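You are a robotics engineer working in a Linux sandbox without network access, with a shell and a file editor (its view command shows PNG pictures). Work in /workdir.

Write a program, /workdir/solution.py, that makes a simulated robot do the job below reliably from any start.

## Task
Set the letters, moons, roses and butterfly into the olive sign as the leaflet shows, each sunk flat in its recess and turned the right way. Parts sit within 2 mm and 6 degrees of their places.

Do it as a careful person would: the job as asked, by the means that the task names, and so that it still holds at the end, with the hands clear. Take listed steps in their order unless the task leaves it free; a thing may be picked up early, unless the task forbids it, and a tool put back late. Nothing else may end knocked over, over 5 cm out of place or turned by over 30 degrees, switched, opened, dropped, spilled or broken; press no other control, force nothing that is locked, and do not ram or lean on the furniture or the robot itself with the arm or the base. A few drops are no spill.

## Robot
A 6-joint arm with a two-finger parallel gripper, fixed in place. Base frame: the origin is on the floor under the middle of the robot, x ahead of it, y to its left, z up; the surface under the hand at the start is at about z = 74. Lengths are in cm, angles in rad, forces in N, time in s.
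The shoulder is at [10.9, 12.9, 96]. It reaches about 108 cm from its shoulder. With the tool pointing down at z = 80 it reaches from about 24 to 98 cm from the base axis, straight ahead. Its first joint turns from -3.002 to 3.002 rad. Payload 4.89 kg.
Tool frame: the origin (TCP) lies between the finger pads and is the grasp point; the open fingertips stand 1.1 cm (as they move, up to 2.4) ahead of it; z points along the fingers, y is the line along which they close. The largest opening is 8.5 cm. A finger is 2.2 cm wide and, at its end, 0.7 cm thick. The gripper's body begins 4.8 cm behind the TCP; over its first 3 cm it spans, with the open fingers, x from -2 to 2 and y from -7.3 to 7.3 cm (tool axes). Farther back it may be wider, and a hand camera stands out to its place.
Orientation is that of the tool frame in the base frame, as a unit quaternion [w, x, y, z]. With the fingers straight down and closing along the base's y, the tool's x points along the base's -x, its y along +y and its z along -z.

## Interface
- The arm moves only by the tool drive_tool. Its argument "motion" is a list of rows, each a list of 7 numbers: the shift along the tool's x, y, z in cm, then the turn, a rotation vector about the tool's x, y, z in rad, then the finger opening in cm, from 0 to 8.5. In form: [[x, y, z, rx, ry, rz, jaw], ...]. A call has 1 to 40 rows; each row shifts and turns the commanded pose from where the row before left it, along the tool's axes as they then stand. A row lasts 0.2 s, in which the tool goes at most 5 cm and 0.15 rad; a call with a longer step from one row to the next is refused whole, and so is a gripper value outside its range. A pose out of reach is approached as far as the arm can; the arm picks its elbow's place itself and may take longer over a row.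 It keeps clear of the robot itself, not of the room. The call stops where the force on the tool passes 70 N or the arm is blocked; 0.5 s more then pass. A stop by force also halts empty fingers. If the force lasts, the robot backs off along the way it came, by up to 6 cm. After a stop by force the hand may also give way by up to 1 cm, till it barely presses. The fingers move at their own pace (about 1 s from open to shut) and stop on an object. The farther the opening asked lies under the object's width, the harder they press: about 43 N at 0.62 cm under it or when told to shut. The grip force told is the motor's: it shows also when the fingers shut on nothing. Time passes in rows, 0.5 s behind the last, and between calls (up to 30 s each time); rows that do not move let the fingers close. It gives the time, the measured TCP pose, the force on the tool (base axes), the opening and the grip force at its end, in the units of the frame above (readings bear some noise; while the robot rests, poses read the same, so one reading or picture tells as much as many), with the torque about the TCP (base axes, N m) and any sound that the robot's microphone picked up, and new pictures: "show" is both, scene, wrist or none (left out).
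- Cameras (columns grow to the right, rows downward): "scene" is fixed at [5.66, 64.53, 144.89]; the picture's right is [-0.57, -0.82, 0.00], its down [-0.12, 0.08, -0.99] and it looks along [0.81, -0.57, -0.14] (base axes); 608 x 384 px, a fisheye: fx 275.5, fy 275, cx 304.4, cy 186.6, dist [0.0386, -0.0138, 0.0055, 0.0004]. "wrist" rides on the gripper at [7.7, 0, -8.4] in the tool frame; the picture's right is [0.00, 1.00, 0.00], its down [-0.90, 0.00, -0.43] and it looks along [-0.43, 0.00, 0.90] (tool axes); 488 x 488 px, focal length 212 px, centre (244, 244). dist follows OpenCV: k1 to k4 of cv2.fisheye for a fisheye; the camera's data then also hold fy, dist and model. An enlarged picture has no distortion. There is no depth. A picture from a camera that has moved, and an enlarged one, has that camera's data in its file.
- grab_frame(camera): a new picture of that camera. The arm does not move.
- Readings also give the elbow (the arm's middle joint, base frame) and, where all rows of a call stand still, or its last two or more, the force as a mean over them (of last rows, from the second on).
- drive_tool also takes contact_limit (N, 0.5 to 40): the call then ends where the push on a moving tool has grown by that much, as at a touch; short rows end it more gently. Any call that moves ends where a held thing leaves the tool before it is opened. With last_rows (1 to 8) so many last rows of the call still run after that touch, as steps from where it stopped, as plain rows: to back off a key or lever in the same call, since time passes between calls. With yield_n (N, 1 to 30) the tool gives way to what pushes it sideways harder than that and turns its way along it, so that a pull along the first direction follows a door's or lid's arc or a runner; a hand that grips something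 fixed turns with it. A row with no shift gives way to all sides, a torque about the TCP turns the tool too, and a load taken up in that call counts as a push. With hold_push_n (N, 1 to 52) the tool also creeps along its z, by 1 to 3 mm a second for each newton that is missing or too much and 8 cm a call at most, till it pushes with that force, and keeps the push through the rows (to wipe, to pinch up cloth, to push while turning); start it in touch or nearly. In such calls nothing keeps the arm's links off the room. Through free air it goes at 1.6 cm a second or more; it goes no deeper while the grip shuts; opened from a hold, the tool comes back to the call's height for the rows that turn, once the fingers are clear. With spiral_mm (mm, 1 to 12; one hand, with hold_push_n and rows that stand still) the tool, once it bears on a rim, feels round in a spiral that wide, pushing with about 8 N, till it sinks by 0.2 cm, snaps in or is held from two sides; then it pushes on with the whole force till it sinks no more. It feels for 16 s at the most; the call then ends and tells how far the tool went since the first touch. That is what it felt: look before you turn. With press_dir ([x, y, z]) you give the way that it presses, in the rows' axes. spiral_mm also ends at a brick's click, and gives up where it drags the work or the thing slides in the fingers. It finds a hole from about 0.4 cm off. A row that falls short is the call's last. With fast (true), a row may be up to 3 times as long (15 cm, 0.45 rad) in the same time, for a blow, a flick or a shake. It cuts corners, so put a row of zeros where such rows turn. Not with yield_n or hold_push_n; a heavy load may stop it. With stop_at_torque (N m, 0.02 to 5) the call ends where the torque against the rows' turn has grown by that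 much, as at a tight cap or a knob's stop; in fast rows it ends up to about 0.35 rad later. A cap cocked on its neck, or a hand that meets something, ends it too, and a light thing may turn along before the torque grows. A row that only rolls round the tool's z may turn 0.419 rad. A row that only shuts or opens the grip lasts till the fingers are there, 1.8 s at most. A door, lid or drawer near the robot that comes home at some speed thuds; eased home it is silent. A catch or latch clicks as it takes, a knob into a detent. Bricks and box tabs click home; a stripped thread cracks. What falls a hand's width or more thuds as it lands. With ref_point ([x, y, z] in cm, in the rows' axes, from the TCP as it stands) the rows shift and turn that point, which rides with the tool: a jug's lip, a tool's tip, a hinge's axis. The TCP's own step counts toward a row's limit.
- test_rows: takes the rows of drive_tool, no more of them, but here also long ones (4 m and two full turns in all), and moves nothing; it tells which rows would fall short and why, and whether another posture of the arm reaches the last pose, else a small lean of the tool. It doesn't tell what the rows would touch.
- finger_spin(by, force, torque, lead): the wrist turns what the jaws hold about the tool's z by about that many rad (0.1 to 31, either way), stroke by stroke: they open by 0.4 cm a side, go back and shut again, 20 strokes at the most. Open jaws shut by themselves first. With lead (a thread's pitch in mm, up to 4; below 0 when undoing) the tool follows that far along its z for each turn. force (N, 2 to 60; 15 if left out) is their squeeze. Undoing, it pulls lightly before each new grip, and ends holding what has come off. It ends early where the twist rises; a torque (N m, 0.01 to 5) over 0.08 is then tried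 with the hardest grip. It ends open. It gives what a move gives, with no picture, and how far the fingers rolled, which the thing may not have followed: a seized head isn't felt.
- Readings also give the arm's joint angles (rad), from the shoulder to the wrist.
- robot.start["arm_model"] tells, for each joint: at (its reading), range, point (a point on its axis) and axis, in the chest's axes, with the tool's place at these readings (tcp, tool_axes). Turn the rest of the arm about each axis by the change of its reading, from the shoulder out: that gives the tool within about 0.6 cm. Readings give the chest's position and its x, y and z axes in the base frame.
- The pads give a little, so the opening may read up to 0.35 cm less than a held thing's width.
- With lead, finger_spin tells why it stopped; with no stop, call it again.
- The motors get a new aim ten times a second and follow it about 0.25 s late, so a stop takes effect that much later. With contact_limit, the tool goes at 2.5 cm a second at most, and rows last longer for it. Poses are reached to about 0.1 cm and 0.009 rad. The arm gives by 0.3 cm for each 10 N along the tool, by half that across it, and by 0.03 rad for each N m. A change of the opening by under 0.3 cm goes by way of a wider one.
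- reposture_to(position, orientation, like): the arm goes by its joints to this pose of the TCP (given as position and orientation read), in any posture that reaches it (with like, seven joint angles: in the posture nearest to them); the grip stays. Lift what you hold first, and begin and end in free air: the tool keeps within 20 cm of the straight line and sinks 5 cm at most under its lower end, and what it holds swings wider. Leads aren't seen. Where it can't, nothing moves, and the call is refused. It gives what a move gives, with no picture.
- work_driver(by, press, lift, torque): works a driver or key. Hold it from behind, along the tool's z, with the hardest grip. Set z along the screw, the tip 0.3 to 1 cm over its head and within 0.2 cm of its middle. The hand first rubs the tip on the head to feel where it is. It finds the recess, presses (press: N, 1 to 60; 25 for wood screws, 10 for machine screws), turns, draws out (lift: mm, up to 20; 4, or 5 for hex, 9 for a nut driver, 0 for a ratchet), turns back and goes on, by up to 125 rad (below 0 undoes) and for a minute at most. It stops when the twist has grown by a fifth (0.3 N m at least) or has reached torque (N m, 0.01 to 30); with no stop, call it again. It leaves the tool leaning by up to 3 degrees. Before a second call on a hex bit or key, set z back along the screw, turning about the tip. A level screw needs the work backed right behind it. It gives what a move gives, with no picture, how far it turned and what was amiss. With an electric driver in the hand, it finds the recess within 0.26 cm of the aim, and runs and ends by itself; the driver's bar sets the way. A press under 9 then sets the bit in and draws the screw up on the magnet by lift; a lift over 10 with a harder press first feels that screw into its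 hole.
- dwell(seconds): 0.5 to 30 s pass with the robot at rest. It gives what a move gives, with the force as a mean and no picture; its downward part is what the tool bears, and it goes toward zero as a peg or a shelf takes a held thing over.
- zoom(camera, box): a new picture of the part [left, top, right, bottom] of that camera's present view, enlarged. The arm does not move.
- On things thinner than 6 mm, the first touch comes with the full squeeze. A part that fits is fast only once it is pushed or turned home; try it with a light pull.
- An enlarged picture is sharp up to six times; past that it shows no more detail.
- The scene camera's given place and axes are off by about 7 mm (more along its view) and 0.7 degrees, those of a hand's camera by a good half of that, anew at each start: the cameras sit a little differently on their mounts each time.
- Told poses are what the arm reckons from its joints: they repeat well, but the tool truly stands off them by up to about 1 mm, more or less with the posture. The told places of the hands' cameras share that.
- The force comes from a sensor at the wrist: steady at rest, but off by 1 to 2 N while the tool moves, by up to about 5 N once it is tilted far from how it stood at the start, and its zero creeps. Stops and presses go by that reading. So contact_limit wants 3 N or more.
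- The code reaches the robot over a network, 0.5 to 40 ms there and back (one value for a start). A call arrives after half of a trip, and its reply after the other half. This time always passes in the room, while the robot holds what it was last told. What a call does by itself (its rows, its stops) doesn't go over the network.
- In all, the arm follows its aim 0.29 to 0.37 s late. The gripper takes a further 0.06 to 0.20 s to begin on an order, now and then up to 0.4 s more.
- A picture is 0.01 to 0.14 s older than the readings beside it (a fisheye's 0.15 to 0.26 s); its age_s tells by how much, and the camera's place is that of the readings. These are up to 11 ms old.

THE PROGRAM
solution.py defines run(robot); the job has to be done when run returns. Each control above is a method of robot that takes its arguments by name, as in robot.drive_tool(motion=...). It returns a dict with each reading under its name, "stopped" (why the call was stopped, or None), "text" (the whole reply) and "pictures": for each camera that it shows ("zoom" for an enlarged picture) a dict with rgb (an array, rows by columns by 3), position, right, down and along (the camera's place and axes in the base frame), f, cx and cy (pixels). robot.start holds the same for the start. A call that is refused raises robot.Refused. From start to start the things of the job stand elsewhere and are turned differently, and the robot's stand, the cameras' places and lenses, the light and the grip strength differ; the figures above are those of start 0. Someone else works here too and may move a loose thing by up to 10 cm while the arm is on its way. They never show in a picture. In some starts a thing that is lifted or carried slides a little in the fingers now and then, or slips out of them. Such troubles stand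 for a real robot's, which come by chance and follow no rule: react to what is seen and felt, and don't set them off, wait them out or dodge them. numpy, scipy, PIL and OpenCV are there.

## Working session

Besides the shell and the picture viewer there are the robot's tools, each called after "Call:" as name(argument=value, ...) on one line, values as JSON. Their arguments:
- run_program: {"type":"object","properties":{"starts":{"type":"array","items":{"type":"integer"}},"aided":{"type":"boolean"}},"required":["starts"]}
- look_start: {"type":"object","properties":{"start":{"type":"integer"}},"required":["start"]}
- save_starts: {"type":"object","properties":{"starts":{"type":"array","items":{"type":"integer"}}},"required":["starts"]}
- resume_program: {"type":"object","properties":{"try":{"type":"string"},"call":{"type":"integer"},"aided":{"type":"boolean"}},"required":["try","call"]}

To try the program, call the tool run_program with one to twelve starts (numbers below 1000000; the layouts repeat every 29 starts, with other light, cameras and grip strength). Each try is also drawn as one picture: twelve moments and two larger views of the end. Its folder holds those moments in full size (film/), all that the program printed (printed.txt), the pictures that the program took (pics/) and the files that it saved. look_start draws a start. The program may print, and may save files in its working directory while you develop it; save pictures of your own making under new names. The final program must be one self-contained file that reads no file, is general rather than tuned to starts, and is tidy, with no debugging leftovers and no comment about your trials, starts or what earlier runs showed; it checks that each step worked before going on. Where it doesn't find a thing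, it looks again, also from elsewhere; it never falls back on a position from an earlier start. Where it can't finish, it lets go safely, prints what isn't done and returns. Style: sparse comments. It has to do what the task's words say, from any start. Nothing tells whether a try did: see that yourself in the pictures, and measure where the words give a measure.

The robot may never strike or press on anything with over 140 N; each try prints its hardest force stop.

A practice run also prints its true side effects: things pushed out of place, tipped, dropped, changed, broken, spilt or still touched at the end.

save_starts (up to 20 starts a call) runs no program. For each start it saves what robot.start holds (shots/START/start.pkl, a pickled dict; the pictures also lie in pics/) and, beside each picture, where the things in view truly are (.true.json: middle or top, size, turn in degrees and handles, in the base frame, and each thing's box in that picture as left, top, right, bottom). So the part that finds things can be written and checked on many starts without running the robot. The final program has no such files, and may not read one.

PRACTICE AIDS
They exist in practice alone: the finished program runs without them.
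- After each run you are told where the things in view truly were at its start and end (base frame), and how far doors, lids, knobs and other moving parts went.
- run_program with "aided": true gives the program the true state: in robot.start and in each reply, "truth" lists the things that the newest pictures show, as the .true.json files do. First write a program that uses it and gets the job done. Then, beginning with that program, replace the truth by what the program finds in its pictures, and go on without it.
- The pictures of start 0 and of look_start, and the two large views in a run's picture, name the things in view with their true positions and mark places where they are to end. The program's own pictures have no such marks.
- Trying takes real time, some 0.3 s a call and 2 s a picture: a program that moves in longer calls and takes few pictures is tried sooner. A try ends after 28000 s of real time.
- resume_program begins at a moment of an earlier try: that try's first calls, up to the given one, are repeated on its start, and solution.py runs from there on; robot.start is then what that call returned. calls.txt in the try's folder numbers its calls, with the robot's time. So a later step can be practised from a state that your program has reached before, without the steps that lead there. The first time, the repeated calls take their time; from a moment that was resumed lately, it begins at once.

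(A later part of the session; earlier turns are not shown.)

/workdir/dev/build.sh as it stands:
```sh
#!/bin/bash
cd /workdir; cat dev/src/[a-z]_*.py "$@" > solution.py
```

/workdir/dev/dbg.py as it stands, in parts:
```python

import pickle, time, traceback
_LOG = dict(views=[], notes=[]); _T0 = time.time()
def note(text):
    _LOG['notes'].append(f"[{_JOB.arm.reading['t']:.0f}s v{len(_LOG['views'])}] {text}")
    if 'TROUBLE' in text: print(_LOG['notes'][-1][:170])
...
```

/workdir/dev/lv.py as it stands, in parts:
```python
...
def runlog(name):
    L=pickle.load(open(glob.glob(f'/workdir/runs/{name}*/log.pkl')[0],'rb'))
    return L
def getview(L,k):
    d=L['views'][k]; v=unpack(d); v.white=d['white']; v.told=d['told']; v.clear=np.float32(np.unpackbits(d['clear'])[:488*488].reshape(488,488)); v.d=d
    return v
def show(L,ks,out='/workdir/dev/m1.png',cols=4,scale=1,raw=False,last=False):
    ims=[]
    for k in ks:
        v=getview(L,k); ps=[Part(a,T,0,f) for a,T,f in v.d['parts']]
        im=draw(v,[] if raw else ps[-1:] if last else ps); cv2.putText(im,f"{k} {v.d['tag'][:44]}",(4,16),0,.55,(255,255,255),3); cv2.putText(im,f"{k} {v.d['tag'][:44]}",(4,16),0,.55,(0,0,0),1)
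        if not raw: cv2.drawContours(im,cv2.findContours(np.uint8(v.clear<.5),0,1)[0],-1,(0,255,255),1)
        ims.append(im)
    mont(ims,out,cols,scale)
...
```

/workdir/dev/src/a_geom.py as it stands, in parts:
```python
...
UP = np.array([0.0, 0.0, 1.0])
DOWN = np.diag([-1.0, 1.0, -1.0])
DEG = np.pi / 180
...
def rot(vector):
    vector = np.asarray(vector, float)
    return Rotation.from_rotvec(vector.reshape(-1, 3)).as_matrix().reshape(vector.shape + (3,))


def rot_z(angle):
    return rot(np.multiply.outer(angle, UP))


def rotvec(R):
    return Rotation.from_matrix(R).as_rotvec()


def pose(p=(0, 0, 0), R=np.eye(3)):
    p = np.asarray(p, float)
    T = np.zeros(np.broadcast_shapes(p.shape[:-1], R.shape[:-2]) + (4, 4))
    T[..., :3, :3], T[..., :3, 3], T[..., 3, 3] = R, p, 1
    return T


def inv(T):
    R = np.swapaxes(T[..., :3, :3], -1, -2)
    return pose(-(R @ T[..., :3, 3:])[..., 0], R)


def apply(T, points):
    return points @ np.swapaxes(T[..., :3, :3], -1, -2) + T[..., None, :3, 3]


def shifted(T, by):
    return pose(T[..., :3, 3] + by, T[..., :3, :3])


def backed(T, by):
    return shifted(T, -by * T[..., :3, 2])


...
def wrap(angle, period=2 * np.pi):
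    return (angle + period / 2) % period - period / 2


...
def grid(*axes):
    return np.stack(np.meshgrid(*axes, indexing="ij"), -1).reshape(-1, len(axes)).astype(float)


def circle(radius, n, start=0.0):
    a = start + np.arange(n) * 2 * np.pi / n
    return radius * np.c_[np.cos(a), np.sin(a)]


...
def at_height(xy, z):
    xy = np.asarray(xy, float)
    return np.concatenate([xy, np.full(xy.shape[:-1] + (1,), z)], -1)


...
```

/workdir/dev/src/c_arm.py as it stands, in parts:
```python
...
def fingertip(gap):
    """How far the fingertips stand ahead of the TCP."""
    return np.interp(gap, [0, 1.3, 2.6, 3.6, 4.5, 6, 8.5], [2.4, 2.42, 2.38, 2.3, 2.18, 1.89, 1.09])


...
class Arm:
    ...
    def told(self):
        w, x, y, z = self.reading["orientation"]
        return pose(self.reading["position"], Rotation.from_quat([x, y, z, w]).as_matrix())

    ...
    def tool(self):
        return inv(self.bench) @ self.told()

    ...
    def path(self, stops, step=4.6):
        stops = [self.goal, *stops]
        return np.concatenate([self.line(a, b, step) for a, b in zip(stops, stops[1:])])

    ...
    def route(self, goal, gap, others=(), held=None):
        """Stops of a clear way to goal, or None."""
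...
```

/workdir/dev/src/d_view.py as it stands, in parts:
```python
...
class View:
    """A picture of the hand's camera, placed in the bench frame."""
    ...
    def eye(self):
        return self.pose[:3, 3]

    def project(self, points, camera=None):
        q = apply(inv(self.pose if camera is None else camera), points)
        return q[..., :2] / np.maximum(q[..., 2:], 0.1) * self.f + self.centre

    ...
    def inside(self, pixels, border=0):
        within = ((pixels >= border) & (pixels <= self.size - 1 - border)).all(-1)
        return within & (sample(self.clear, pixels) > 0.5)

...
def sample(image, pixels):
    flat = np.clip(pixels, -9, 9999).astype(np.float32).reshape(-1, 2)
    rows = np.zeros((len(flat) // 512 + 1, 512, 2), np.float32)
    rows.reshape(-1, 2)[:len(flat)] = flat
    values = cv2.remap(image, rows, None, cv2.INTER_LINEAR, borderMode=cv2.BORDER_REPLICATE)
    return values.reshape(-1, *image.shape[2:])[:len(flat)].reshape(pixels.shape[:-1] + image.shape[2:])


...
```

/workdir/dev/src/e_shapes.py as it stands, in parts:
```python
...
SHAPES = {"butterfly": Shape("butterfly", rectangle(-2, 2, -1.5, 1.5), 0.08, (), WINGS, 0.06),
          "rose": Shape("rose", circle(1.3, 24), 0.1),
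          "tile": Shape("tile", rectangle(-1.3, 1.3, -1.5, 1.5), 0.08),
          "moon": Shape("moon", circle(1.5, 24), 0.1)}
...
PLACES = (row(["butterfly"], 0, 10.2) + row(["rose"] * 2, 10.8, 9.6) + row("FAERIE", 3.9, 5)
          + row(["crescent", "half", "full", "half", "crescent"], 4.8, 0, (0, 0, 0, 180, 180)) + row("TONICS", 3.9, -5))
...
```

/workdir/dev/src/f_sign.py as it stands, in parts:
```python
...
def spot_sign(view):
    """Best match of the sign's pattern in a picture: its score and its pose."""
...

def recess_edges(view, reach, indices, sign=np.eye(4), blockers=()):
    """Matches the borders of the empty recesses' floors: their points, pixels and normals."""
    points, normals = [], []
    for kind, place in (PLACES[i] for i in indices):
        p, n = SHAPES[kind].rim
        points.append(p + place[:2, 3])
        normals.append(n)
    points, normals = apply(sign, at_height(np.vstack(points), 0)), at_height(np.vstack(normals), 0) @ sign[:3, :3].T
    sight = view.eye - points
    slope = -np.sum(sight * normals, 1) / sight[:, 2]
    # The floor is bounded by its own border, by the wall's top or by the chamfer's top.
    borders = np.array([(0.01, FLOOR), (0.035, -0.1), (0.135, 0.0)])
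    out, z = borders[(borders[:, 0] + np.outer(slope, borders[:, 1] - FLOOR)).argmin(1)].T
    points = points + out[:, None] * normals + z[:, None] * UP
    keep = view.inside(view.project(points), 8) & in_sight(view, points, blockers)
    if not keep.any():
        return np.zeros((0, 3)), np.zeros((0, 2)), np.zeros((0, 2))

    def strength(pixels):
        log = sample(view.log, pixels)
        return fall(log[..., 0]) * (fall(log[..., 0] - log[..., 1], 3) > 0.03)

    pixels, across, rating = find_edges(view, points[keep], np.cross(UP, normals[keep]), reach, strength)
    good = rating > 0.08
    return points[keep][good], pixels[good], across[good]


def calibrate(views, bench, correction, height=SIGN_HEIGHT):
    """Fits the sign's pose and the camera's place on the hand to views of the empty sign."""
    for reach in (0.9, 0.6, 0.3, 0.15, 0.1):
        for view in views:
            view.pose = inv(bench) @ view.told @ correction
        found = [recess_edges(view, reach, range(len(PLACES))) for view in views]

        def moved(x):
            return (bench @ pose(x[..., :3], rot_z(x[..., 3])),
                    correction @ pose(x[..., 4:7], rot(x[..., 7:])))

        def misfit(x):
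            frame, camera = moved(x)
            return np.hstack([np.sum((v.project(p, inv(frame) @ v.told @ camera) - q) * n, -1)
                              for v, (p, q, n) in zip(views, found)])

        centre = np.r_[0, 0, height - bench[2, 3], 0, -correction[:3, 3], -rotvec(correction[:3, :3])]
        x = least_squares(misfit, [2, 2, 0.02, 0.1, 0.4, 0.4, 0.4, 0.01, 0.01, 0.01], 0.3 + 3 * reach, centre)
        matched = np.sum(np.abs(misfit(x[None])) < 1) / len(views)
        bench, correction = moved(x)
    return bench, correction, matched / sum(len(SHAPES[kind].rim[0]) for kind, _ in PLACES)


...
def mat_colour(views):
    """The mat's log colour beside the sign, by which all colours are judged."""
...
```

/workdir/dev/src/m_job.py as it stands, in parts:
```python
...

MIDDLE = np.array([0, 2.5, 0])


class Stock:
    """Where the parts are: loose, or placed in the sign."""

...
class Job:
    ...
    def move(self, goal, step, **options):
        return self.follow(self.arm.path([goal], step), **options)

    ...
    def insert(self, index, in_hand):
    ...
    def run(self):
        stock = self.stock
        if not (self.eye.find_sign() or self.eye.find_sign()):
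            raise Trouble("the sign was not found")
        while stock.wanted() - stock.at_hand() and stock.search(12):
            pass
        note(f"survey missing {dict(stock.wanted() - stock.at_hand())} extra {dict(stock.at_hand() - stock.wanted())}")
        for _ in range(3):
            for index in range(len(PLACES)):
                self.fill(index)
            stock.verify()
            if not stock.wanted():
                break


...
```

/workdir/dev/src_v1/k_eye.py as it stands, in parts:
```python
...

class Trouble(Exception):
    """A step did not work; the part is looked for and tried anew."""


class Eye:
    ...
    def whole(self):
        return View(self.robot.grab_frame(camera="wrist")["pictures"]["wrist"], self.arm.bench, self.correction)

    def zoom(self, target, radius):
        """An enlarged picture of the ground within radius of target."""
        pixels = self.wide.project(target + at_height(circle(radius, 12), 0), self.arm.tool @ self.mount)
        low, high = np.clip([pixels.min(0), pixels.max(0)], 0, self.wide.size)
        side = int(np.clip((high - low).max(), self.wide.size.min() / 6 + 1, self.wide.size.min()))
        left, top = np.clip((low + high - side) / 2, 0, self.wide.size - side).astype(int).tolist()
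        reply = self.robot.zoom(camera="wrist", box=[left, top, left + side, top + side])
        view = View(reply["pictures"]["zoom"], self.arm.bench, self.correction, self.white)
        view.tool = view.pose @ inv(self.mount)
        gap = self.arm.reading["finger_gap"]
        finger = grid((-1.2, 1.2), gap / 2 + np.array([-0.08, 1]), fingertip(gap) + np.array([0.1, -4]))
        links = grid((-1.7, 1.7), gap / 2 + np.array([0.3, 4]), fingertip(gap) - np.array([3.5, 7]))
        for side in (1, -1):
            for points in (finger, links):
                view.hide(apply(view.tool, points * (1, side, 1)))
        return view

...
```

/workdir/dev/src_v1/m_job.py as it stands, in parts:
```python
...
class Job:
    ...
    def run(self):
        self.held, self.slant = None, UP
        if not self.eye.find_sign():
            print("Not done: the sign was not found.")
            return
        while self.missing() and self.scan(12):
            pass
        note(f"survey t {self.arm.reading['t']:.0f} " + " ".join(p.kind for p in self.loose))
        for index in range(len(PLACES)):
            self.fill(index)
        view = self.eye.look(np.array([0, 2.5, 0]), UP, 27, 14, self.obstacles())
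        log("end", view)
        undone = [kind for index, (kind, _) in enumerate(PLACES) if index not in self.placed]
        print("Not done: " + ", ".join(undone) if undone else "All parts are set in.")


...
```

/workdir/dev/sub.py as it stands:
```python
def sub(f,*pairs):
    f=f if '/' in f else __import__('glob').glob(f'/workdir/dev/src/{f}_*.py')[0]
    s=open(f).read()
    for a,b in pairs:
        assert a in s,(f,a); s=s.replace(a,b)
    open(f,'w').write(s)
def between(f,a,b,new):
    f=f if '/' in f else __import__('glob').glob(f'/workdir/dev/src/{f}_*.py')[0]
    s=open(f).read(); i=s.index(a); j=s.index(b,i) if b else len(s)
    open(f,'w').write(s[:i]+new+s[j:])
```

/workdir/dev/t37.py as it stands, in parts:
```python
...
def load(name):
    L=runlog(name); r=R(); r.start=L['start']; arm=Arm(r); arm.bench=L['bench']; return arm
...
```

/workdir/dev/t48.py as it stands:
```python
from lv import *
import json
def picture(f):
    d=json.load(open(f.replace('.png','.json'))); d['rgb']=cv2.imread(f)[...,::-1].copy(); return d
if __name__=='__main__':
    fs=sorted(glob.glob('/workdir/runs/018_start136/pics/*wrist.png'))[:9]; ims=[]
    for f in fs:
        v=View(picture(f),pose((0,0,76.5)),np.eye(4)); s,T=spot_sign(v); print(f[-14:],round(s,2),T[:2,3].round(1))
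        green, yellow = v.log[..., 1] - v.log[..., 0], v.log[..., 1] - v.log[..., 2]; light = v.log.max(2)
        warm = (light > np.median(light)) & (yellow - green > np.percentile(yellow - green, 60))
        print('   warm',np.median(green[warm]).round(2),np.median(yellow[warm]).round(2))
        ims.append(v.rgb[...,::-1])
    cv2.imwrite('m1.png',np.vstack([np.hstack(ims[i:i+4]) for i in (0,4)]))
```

```bash
cd /workdir/dev; python - <<'E'
import sys; sys.path.insert(0,'/workdir/dev')
from sub import *
between('f','def recess_edges','    sight = view.eye - points','''def recess_rims(indices):
    """Points on the borders of these recesses, and their outward normals."""
    rims = [(SHAPES[kind].rim[0] + place[:2, 3], SHAPES[kind].rim[1]) for kind, place in (PLACES[i] for i in indices)]
    return [at_height(np.vstack(column), 0) for column in zip(*rims)]


def rough_sign(view):
    """The pose near the origin at which the recesses cover what is wood and not paint in a picture."""
    points, normals = recess_rims(range(len(PLACES)))
    redness, sign = view.log[..., 0] - view.log[..., 1], np.eye(4)
    for step, count in ((0.5, 9), (0.15, 4)):
        span = step * np.arange(-count, count + 1)
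        x, y, turn = grid(span, span, span[::2] / 40).T
        tries = sign @ pose(np.c_[x, y, 0 * x], rot_z(turn))
        inner, outer = (view.project(apply(tries, (points + side * normals)[::2] - 0.2 * UP)) for side in (-0.4, 0.4))
        contrast = np.tanh(10 * (sample(redness, inner) - sample(redness, outer))) * view.inside(inner)
        sign = tries[contrast.sum(1).argmax()]
    return sign


def recess_edges(view, reach, indices, sign, blockers=()):
    """Matches the borders of the empty recesses' floors: their points, pixels and normals."""
    points, normals = recess_rims(indices)
    points, normals = apply(sign, points), normals @ sign[:3, :3].T
''')
sub('f',('''    for reach in (0.9, 0.6, 0.3, 0.15, 0.1):
        for view in views:
            view.pose = inv(bench) @ view.told @ correction
        found = [recess_edges(view, reach, range(len(PLACES))) for view in views]
''','''    for reach in (0.7, 0.5, 0.3, 0.15, 0.1):
        found = []
        for view in views:
            view.pose = inv(bench) @ view.told @ correction
            sign = rough_sign(view) if reach > 0.5 else np.eye(4)
            points, pixels, normals = recess_edges(view, reach, range(len(PLACES)), sign)
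            found.append((apply(inv(sign), points), pixels, normals))
'''))
E
cd ..; dev/build.sh; cd dev; cat > t50.py <<'E'
from lv import *
import time
rng=np.random.default_rng(0)
for run in sorted(glob.glob('/workdir/runs/01[68]_*')):
    L=runlog(run.split('/')[-1])
    if len(L['views'])<4: continue
    vs=[getview(L,k) for k in range(4)]; b0=vs[0].told@inv(vs[0].pose); t=time.time()
    b,c,m=calibrate(vs,b0,np.eye(4)); d=inv(b0)@b; t=time.time()-t
    out=f"{run[-12:]} m {m:.2f} bench {d[:2,3].round(2)} {rotvec(d[:3,:3])[2]/DEG:.1f} corr {c[:3,3].round(2)} {(rotvec(c[:3,:3])/DEG).round(1)} t {t:.1f} |"
    for k in range(4):
        b1=b@pose((*rng.uniform(-3.2,3.2,2),0),rot_z(rng.uniform(-6,6)*DEG))
        b2,c2,m2=calibrate(vs,b1,np.eye(4)); out+=f" {m2:.2f}/{np.linalg.norm((b2-b)[:3,3]):.2f}"
    print(out)
E
python t50.py
```

```text
016_start116 m 0.95 bench [-0.85  0.54] 0.1 corr [ 0.03  0.2  -0.15] [0.1 0.2 0. ] t 0.6 | 0.95/0.00 0.95/0.00 0.95/0.00 0.95/0.00
016_start117 m 0.96 bench [0.73 0.54] -0.0 corr [0.09 0.02 0.06] [-0.2 -0.3  0.2] t 0.5 | 0.96/0.00 0.96/0.00 0.96/0.00 0.96/0.00
016_start118 m 0.96 bench [-0.61  0.43] -0.1 corr [-0.11  0.12 -0.34] [-0.7 -0.2  0.1] t 0.6 | 0.96/0.00 0.96/0.00 0.96/0.00 0.96/0.00
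016_start119 m 0.97 bench [-0.01  0.66] -0.2 corr [-0.    0.29  0.94] [-0.4 -0.3 -0. ] t 0.6 | 0.97/0.00 0.97/0.00 0.97/0.00 0.97/0.00
016_start120 m 0.98 bench [0.12 0.77] -0.0 corr [ 0.01  0.01 -0.25] [-0.5  0.5  0.3] t 0.5 | 0.98/0.00 0.98/0.00 0.98/0.00 0.98/0.00
016_start121 m 0.93 bench [-0.16 -0.13] -0.0 corr [-0.1  -0.24  0.64] [-0.2  0.2  0.3] t 0.6 | 0.93/0.00 0.93/0.00 0.93/0.00 0.93/0.00
016_start122 m 0.94 bench [-0.04  0.36] -0.1 corr [ 0.08  0.04 -0.13] [ 0.  -0.5  0.2] t 0.5 | 0.94/0.00 0.94/0.00 0.94/0.00 0.94/0.00
016_start123 m 0.96 bench [0.01 0.04] -0.1 corr [-0.06  0.01  0.2 ] [ 0.1 -0.2  0. ] t 0.5 | 0.96/0.00 0.96/0.00 0.96/0.00 0.96/0.00
016_start124 m 0.98 bench [-0.13  1.29] -0.0 corr [-0.4   0.07  0.48] [-0.2 -0.2 -0. ] t 0.6 | 0.98/0.00 0.98/0.00 0.98/0.00 0.98/0.00
016_start125 m 0.94 bench [ 0.42 -0.09] -0.0 corr [-0.26 -0.16  0.43] [-0.2 -0.1  0.2] t 0.5 | 0.94/0.00 0.94/0.00 0.94/0.00 0.94/0.00
016_start126 m 0.96 bench [ 0.55 -0.06] 0.0 corr [-0.15  0.3   0.76] [ 0.6 -0.   0.4] t 0.6 | 0.96/0.00 0.96/0.00 0.96/0.00 0.96/0.00
016_start127 m 0.97 bench [0.25 0.75] 0.0 corr [-0.05  0.15 -0.28] [ 0.3  0.2 -0.3] t 0.5 | 0.97/0.00 0.97/0.00 0.97/0.00 0.97/0.00
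018_start119 m 0.97 bench [-0.02  0.65] -0.2 corr [-0.    0.29  0.93] [-0.4 -0.3 -0. ] t 0.6 | 0.97/0.00 0.97/0.00 0.97/0.00 0.97/0.00
018_start128 m 0.97 bench [0.8  1.74] 0.0 corr [-0.25  0.17 -0.37] [-0.5  0.2  0.3] t 0.6 | 0.97/0.00 0.97/0.00 0.97/0.00 0.97/0.00
018_start129 m 0.95 bench [-0.62  0.29] 0.1 corr [-0.03  0.15 -0.56] [ 0.   0.  -0.5] t 0.6 | 0.95/0.00 0.95/0.00 0.95/0.00 0.95/0.00
018_start130 m 0.94 bench [-0.41  0.07] 0.1 corr [-0.53 -0.42 -0.19] [ 0.1  0.6 -0.3] t 0.5 | 0.94/0.00 0.94/0.00 0.94/0.00 0.94/0.00
018_start131 m 0.98 bench [-0.8   1.08] -0.0 corr [ 0.04  0.16 -0.72] [-0.2  0.3  0. ] t 0.6 | 0.98/0.00 0.98/0.00 0.98/0.00 0.98/0.00
018_start132 m 0.95 bench [-0.22 -0.82] -0.1 corr [ 0.19 -0.4   0.73] [ 0.  -0.4  0.2] t 0.5 | 0.95/0.00 0.95/0.00 0.95/0.00 0.95/0.00
018_start133 m 0.96 bench [0.8  0.97] -0.0 corr [-0.09  0.01 -0.36] [ 0.2  0.  -0. ] t 0.5 | 0.96/0.00 0.96/0.00 0.96/0.00 0.96/0.00
018_start134 m 0.98 bench [-0.5  -0.35] 0.0 corr [ 0.03 -0.02  0.41] [ 0.6  0.1 -0.3] t 0.7 | 0.98/0.00 0.98/0.00 0.98/0.00 0.98/0.00
018_start135 m 0.97 bench [-0.05  1.08] 0.1 corr [0.36 0.12 0.31] [-0.2  0.3  0.2] t 0.6 | 0.97/0.00 0.97/0.00 0.97/0.00 0.97/0.00
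018_start137 m 0.98 bench [1.11 0.71] 0.2 corr [-0.45  0.34  0.02] [-0.1 -0.1 -0.1] t 0.6 | 0.98/0.00 0.98/0.00 0.98/0.00 0.98/0.00
018_start138 m 0.97 bench [-0.37  0.08] 0.1 corr [-0.07 -0.33  0.83] [-0.   0.1 -0.3] t 0.6 | 0.97/0.00 0.97/0.00 0.97/0.00 0.97/0.00
```

```bash
cd /workdir/dev; cat > t51.py <<'E'
from lv import *
seen={}
for f in sorted(glob.glob('/workdir/runs/01[2-9]_*/log.pkl')):
    s=int(f.split('start')[1].split('/')[0]); L=pickle.load(open(f,'rb'))
    if len(L['views'])>10 and 'start' in L: seen[s%29]=(s,L['bench'],L['start'])
for k in sorted(seen):
    s,T,st=seen[k]; p=np.array(st['position']); b=np.array(st['arm_model']['point'][0][:2])+st['chest position'][:2]
    bb=apply(inv(T),np.array([[*b,96.]]))[0]; hb=apply(inv(T),p[None])[0]; az=lambda q:np.arctan2(q[1]-b[1],q[0]-b[0])/DEG
    print(k,s,'hand r %.0f z %.0f az %.0f | sign r %.0f az %.0f yaw %.0f'%(np.hypot(*(p[:2]-b)),p[2],az(p),np.hypot(*(T[:2,3]-b)),az(T[:2,3]),np.arctan2(T[1,0],T[0,0])/DEG),'base',bb[:2].round(),'hand',hb[:2].round(), np.round(st['orientation'],2), np.round(st['joint angles'],1)[[0,6]])
for s in range(29):
    st=pickle.load(open(f'/workdir/shots/{s}/start.pkl','rb')); p=np.array(st['position']); b=np.array([6,0.])
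    sc,S=spot_sign(View(st['pictures']['wrist'],pose((0,0,76.5)),np.eye(4))); az=lambda q:np.arctan2(q[1]-b[1],q[0]-b[0])/DEG
    print(s,'hand r %.0f z %.0f az %.0f score %.2f'%(np.hypot(*(p[:2]-b)),p[2],az(p),sc),S[:2,3].round(1),round(np.arctan2(S[1,0],S[0,0])/DEG), 'true',seen[s][1][:2,3].round(1) if s in seen else None)
E
python t51.py
```

```text
0 116 hand r 48 z 109 az -28 | sign r 63 az 12 yaw -90 base [ 14. -62.] hand [ 36. -19.] [ 0.  0.  1. -0.] [-0.8 -0.8]
1 117 hand r 57 z 107 az 100 | sign r 61 az 62 yaw -45 base [ 18. -59.] hand [-28. -26.] [0. 0. 1. 0.] [1.5 1.5]
2 118 hand r 51 z 106 az 96 | sign r 74 az 55 yaw -45 base [ 13. -73.] hand [-27. -42.] [0. 0. 1. 0.] [1.4 1.4]
3 119 hand r 51 z 101 az 26 | sign r 69 az -14 yaw -90 base [-16. -67.] hand [-38. -21.] [0. 0. 1. 0.] [0.2 0.2]
4 120 hand r 52 z 103 az 61 | sign r 64 az 52 yaw -45 base [  8. -64.] hand [ -7. -13.] [0. 0. 1. 0.] [0.8 0.8]
5 121 hand r 54 z 100 az 78 | sign r 65 az 56 yaw -45 base [ 13. -64.] hand [-17. -18.] [0. 0. 1. 0.] [1.1 1.1]
6 122 hand r 47 z 103 az -11 | sign r 64 az 17 yaw -90 base [ 19. -62.] hand [ 28. -15.] [0. 0. 1. 0.] [-0.5 -0.5]
7 123 hand r 41 z 99 az 70 | sign r 66 az 60 yaw -45 base [ 18. -63.] hand [  0. -26.] [ 0.  0.  1. -0.] [0.9 0.9]
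8 124 hand r 55 z 100 az -99 | sign r 71 az -62 yaw -135 base [-21. -68.] hand [ 24. -36.] [0. 0. 1. 0.] [-2. -2.]
9 125 hand r 44 z 103 az 35 | sign r 67 az 3 yaw -90 base [  4. -67.] hand [-22. -31.] [0. 0. 1. 0.] [0.3 0.3]
10 126 hand r 42 z 101 az 29 | sign r 59 az 53 yaw -45 base [  8. -59.] hand [ 19. -18.] [0. 0. 1. 0.] [0.2 0.2]
11 127 hand r 45 z 102 az 103 | sign r 65 az 57 yaw -45 base [ 13. -63.] hand [-25. -40.] [-0. -0.  1. -0.] [1.5 1.5]
13 129 hand r 45 z 105 az 32 | sign r 65 az 56 yaw -45 base [ 13. -64.] hand [ 22. -20.] [0. 0. 1. 0.] [0.3 0.3]
14 130 hand r 52 z 104 az 88 | sign r 66 az 61 yaw -45 base [ 18. -63.] hand [-18. -25.] [ 0.  0.  1. -0.] [1.3 1.3]
15 131 hand r 43 z 107 az 37 | sign r 67 az 65 yaw -45 base [ 23. -63.] hand [ 29. -21.] [0. 0. 1. 0.] [0.3 0.3]
16 132 hand r 43 z 102 az 76 | sign r 65 az 56 yaw -45 base [ 13. -63.] hand [ -9. -27.] [0. 0. 1. 0.] [1. 1.]
17 133 hand r 46 z 109 az 99 | sign r 64 az 52 yaw -45 base [  8. -63.] hand [-29. -36.] [0. 0. 1. 0.] [1.4 1.4]
18 134 hand r 47 z 103 az 51 | sign r 70 az 64 yaw 0 base [-30. -63.] hand [ -1. -26.] [0. 0. 1. 0.] [0.6 0.6]
19 135 hand r 51 z 102 az 77 | sign r 70 az 56 yaw -45 base [ 13. -68.] hand [-14. -25.] [0. 0. 1. 0.] [1.1 1.1]
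21 137 hand r 39 z 104 az 33 | sign r 64 az -19 yaw -90 base [-21. -61.] hand [-42. -28.] [0. 0. 1. 0.] [0.2 0.2]
22 138 hand r 53 z 107 az 78 | sign r 68 az 59 yaw 0 base [-35. -58.] hand [-25.  -6.] [0. 0. 1. 0.] [1.1 1.1]
23 23 hand r 46 z 102 az -51 | sign r 67 az -6 yaw -90 base [ -7. -67.] hand [ 29. -38.] [ 0. -0.  1.  0.] [-1.2 -1.2]
24 24 hand r 54 z 104 az 42 | sign r 66 az 61 yaw -45 base [ 18. -63.] hand [ 21. -10.] [0. 0. 1. 0.] [0.5 0.5]
0 hand r 50 z 109 az -5 score 0.65 [67.4 13.2] -90 true [67.7 13.6]
1 hand r 56 z 109 az 41 score 0.70 [34.7 54.3] -45 true [34.9 53.9]
2 hand r 50 z 106 az 94 score 0.33 [44.6 63.9] -45 true [48.8 60.9]
3 hand r 40 z 103 az -41 score 0.58 [ 73.6 -16.8] -90 true [ 72.8 -16.5]
4 hand r 49 z 106 az 55 score 0.62 [45.3 49.9] -45 true [45.6 50.3]
5 hand r 63 z 107 az 75 score 0.63 [41.4 53.6] -45 true [42. 54.]
6 hand r 48 z 102 az 12 score 0.58 [67.2 18.4] -90 true [67.6 18.5]
7 hand r 55 z 109 az 106 score 0.30 [31.4 50.5] -45 true [38.5 57.3]
8 hand r 46 z 102 az -47 score 0.55 [ 39.4 -62.2] -135 true [ 39.6 -63. ]
9 hand r 40 z 107 az -28 score 0.35 [72.8  3.4] -90 true [72.7  3.6]
10 hand r 56 z 103 az 40 score 0.67 [42.3 47.5] -45 true [41.9 46.9]
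11 hand r 38 z 100 az 30 score 0.38 [41.9 54.4] -45 true [41.7 54. ]
12 hand r 48 z 102 az 35 score 0.70 [67.7 23.2] -90 true None
13 hand r 59 z 106 az 84 score 0.65 [42.1 53.3] -45 true [42.  53.9]
14 hand r 44 z 104 az 37 score 0.51 [38.3 57.8] -45 true [38.3 57.3]
15 hand r 43 z 103 az 67 score 0.49 [35.1 61.1] -45 true [34.8 61. ]
16 hand r 50 z 104 az 19 score 0.26 [41.8 53.5] -45 true [41.8 53.7]
17 hand r 55 z 109 az 76 score 0.64 [44.8 51.3] -45 true [45.2 50.2]
18 hand r 46 z 110 az 108 score 0.43 [35.8 61.9] 0 true [36.5 62.7]
19 hand r 50 z 101 az 19 score 0.18 [55.7 52.7] 45 true [45.3 57.4]
20 hand r 45 z 102 az -1 score 0.57 [ 72.5 -36.7] -90 true None
21 hand r 53 z 106 az 8 score 0.57 [ 67.3 -20.1] -90 true [ 67.  -20.6]
22 hand r 49 z 106 az 105 score 0.24 [36.8 53. ] 0 true [41.4 57.7]
23 hand r 46 z 102 az -51 score 0.22 [71.6 -6.8] -87 true [72.6 -6.5]
24 hand r 54 z 104 az 42 score 0.66 [38.5 57.6] -45 true [38.3 57.4]
25 hand r 49 z 107 az 7 score 0.51 [ 62.6 -35.5] -90 true None
26 hand r 45 z 108 az 89 score 0.46 [30.5 57. ] -45 true None
27 hand r 49 z 107 az 17 score 0.63 [62.6 33.1] -45 true None
28 hand r 59 z 109 az 80 score 0.65 [45.7 49.9] -45 true None
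```

```bash
cd /workdir/dev; python t48.py
```

```text
/000_wrist.png 0.13 [ 89.3 -13.7]
   warm -0.14 0.28
/002_wrist.png 0.09 [25.1 -5.6]
   warm -0.15 0.28
/005_wrist.png 0.2 [ 73.1 -24.6]
   warm -0.14 0.29
/008_wrist.png 0.09 [83.7 53.1]
   warm -0.16 0.28
/011_wrist.png 0.13 [18.7 18.2]
   warm -0.15 0.29
/014_wrist.png 0.13 [ 66.9 -18.3]
   warm -0.15 0.29
/016_wrist.png 0.1 [ 73.6 -11.3]
   warm -0.13 0.26
/019_wrist.png 0.1 [23.1 21. ]
   warm -0.14 0.28
/021_wrist.png 0.16 [ 68.3 -27.6]
   warm -0.14 0.28
```

```bash
cd /workdir/dev; python - <<'E'
import sys; sys.path.insert(0,'/workdir/dev')
from sub import *
between('k','    def find_sign(self):',None,'''    def glance(self, bearing, target):
        """Swings the hand about its wrist, high over the table, and looks for the sign around target."""
        arm = self.arm
        wrist = at_height(arm.base[:2] + circle(48, 1, bearing)[0], 34 + arm.hand)
        way = target - wrist
        yaw = bearing + np.clip(wrap(np.arctan2(way[1], way[0]) - bearing), -130 * DEG, 130 * DEG)
        lean = min(np.arctan2(np.hypot(*way[:2]), wrist[2]) - 5 * DEG, 40 * DEG)
        arm.move(backed(pose(wrist, rot_z(yaw) @ rot((0, -lean, 0)) @ DOWN), -arm.hand), gap=8.5)
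        score, sign = spot_sign(self.whole())
        note(f"glance {target.round()} lean {lean / DEG:.0f} yaw {(yaw - bearing) / DEG:.0f} score {score:.2f} at {sign[:2, 3].round(1)} {arm.reading['stopped']}")
        return score, sign

    def sightings(self):
        """Poses at which the sign seems to lie, seen from the start and then all round."""
        base = self.arm.base
        bearing = np.arctan2(*(self.arm.tool[:3, 3] - base)[1::-1])
        for turn in (None, 35, -35, 0, 70, -70, 110, -110):
            if turn is None:
                score, sign = spot_sign(self.wide)
                note(f"first score {score:.2f} at {sign[:2, 3].round(1)}")
            else:
                score, sign = self.glance(bearing, at_height(base[:2] + circle(66, 1, bearing + turn * DEG)[0], 0))
            if 0.15 < score < 0.45:
                score, sign = self.glance(bearing, sign[:3, 3])
            if score > 0.28:
                yield sign

    def find_sign(self):
        """Finds the sign and makes it the bench frame."""
        arm, level = self.arm, self.arm.bench
        for sign in self.sightings():
            arm.bench = level @ sign
            if self.measure_sign() or self.measure_sign():
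                return True
            arm.move(pose((0, -8, 30), arm.tool[:3, :3]))
            arm.bench = level
        return False

    def measure_sign(self):
        """Calibrates the camera on close views of the sign and feels for its height."""
        arm, views = self.arm, []
        for x, y, yaw in ((0, 1, 0), (-7, 5, 90), (7, 5, 90), (0, 1, 180))[::1 if arm.tool[0, 3] < 0 else -1]:
            goal = pose((x, y, 14), rot_z(yaw * DEG) @ DOWN)
            arm.move(*(arm.route(goal, 8.5) or [goal]), gap=8.5)
            views.append(self.zoom(MIDDLE, 13))
        bench, correction, matched = calibrate(views, arm.bench, self.correction)
        note(f"matched {matched:.2f} moved {(inv(arm.bench) @ bench)[:2, 3].round(1)}")
        if matched < 0.75:
            arm.bench = arm.bench @ spot_sign(self.whole())[1]
            return False
        arm.bench, self.correction, self.white = bench, correction, mat_colour(views)
        band = pose((0, -2.5, fingertip(0)), rot_z(180 * DEG) @ DOWN)
        arm.move(shifted(band, 4 * UP), gap=0, rest=0)
        arm.move(shifted(band, 0.8 * UP), step=1.5)
        if arm.move(shifted(band, -0.8 * UP), step=0.1, rest=0, contact_limit=4):
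            height = arm.told()[2, 3] - fingertip(0)
            arm.bench, self.correction, _ = calibrate(views, arm.bench, self.correction, height)
        arm.move(shifted(band, 6 * UP), step=3, rest=0)
        return True
''')
E
```

```text
(no output)
```

```bash
cd /workdir/dev; python - <<'E'
import sys; sys.path.insert(0,'/workdir/dev')
from sub import *
sub('k',('''            if self.measure_sign() or self.measure_sign():''','''            if self.measure_sign():'''),
('''            arm.bench = arm.bench @ spot_sign(self.whole())[1]
''',''),
('''        """An enlarged picture of the ground within radius of target."""
''','''        """An enlarged picture of the ground within radius of target."""
        if self.arm.reading["t"] > TIME_LIMIT:
            raise TimeoutError("the job takes too long")
'''),
('''class Trouble(Exception):''','''MIDDLE = np.array([0, 2.5, 0])
TIME_LIMIT = 3000


class Trouble(Exception):'''))
sub('m',('''MIDDLE = np.array([0, 2.5, 0])


''',''),('if not (self.eye.find_sign() or self.eye.find_sign()):','if not self.eye.find_sign():'))
E
sed -i 's/^import pickle, time, traceback/import pickle, time, traceback\nTIME_LIMIT = 1700/' dbg.py
cat > e8.py <<'E'

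def run(robot):
    global _JOB
    _JOB = Job(robot)
    ok = _JOB.eye.find_sign()
    print(ok, '|'.join(_LOG['notes']), 'base', _JOB.arm.base[:2].round())
E
cd ..; dev/build.sh dev/dbg.py dev/e8.py; python -c "import solution"
```

```text
(no output)
```

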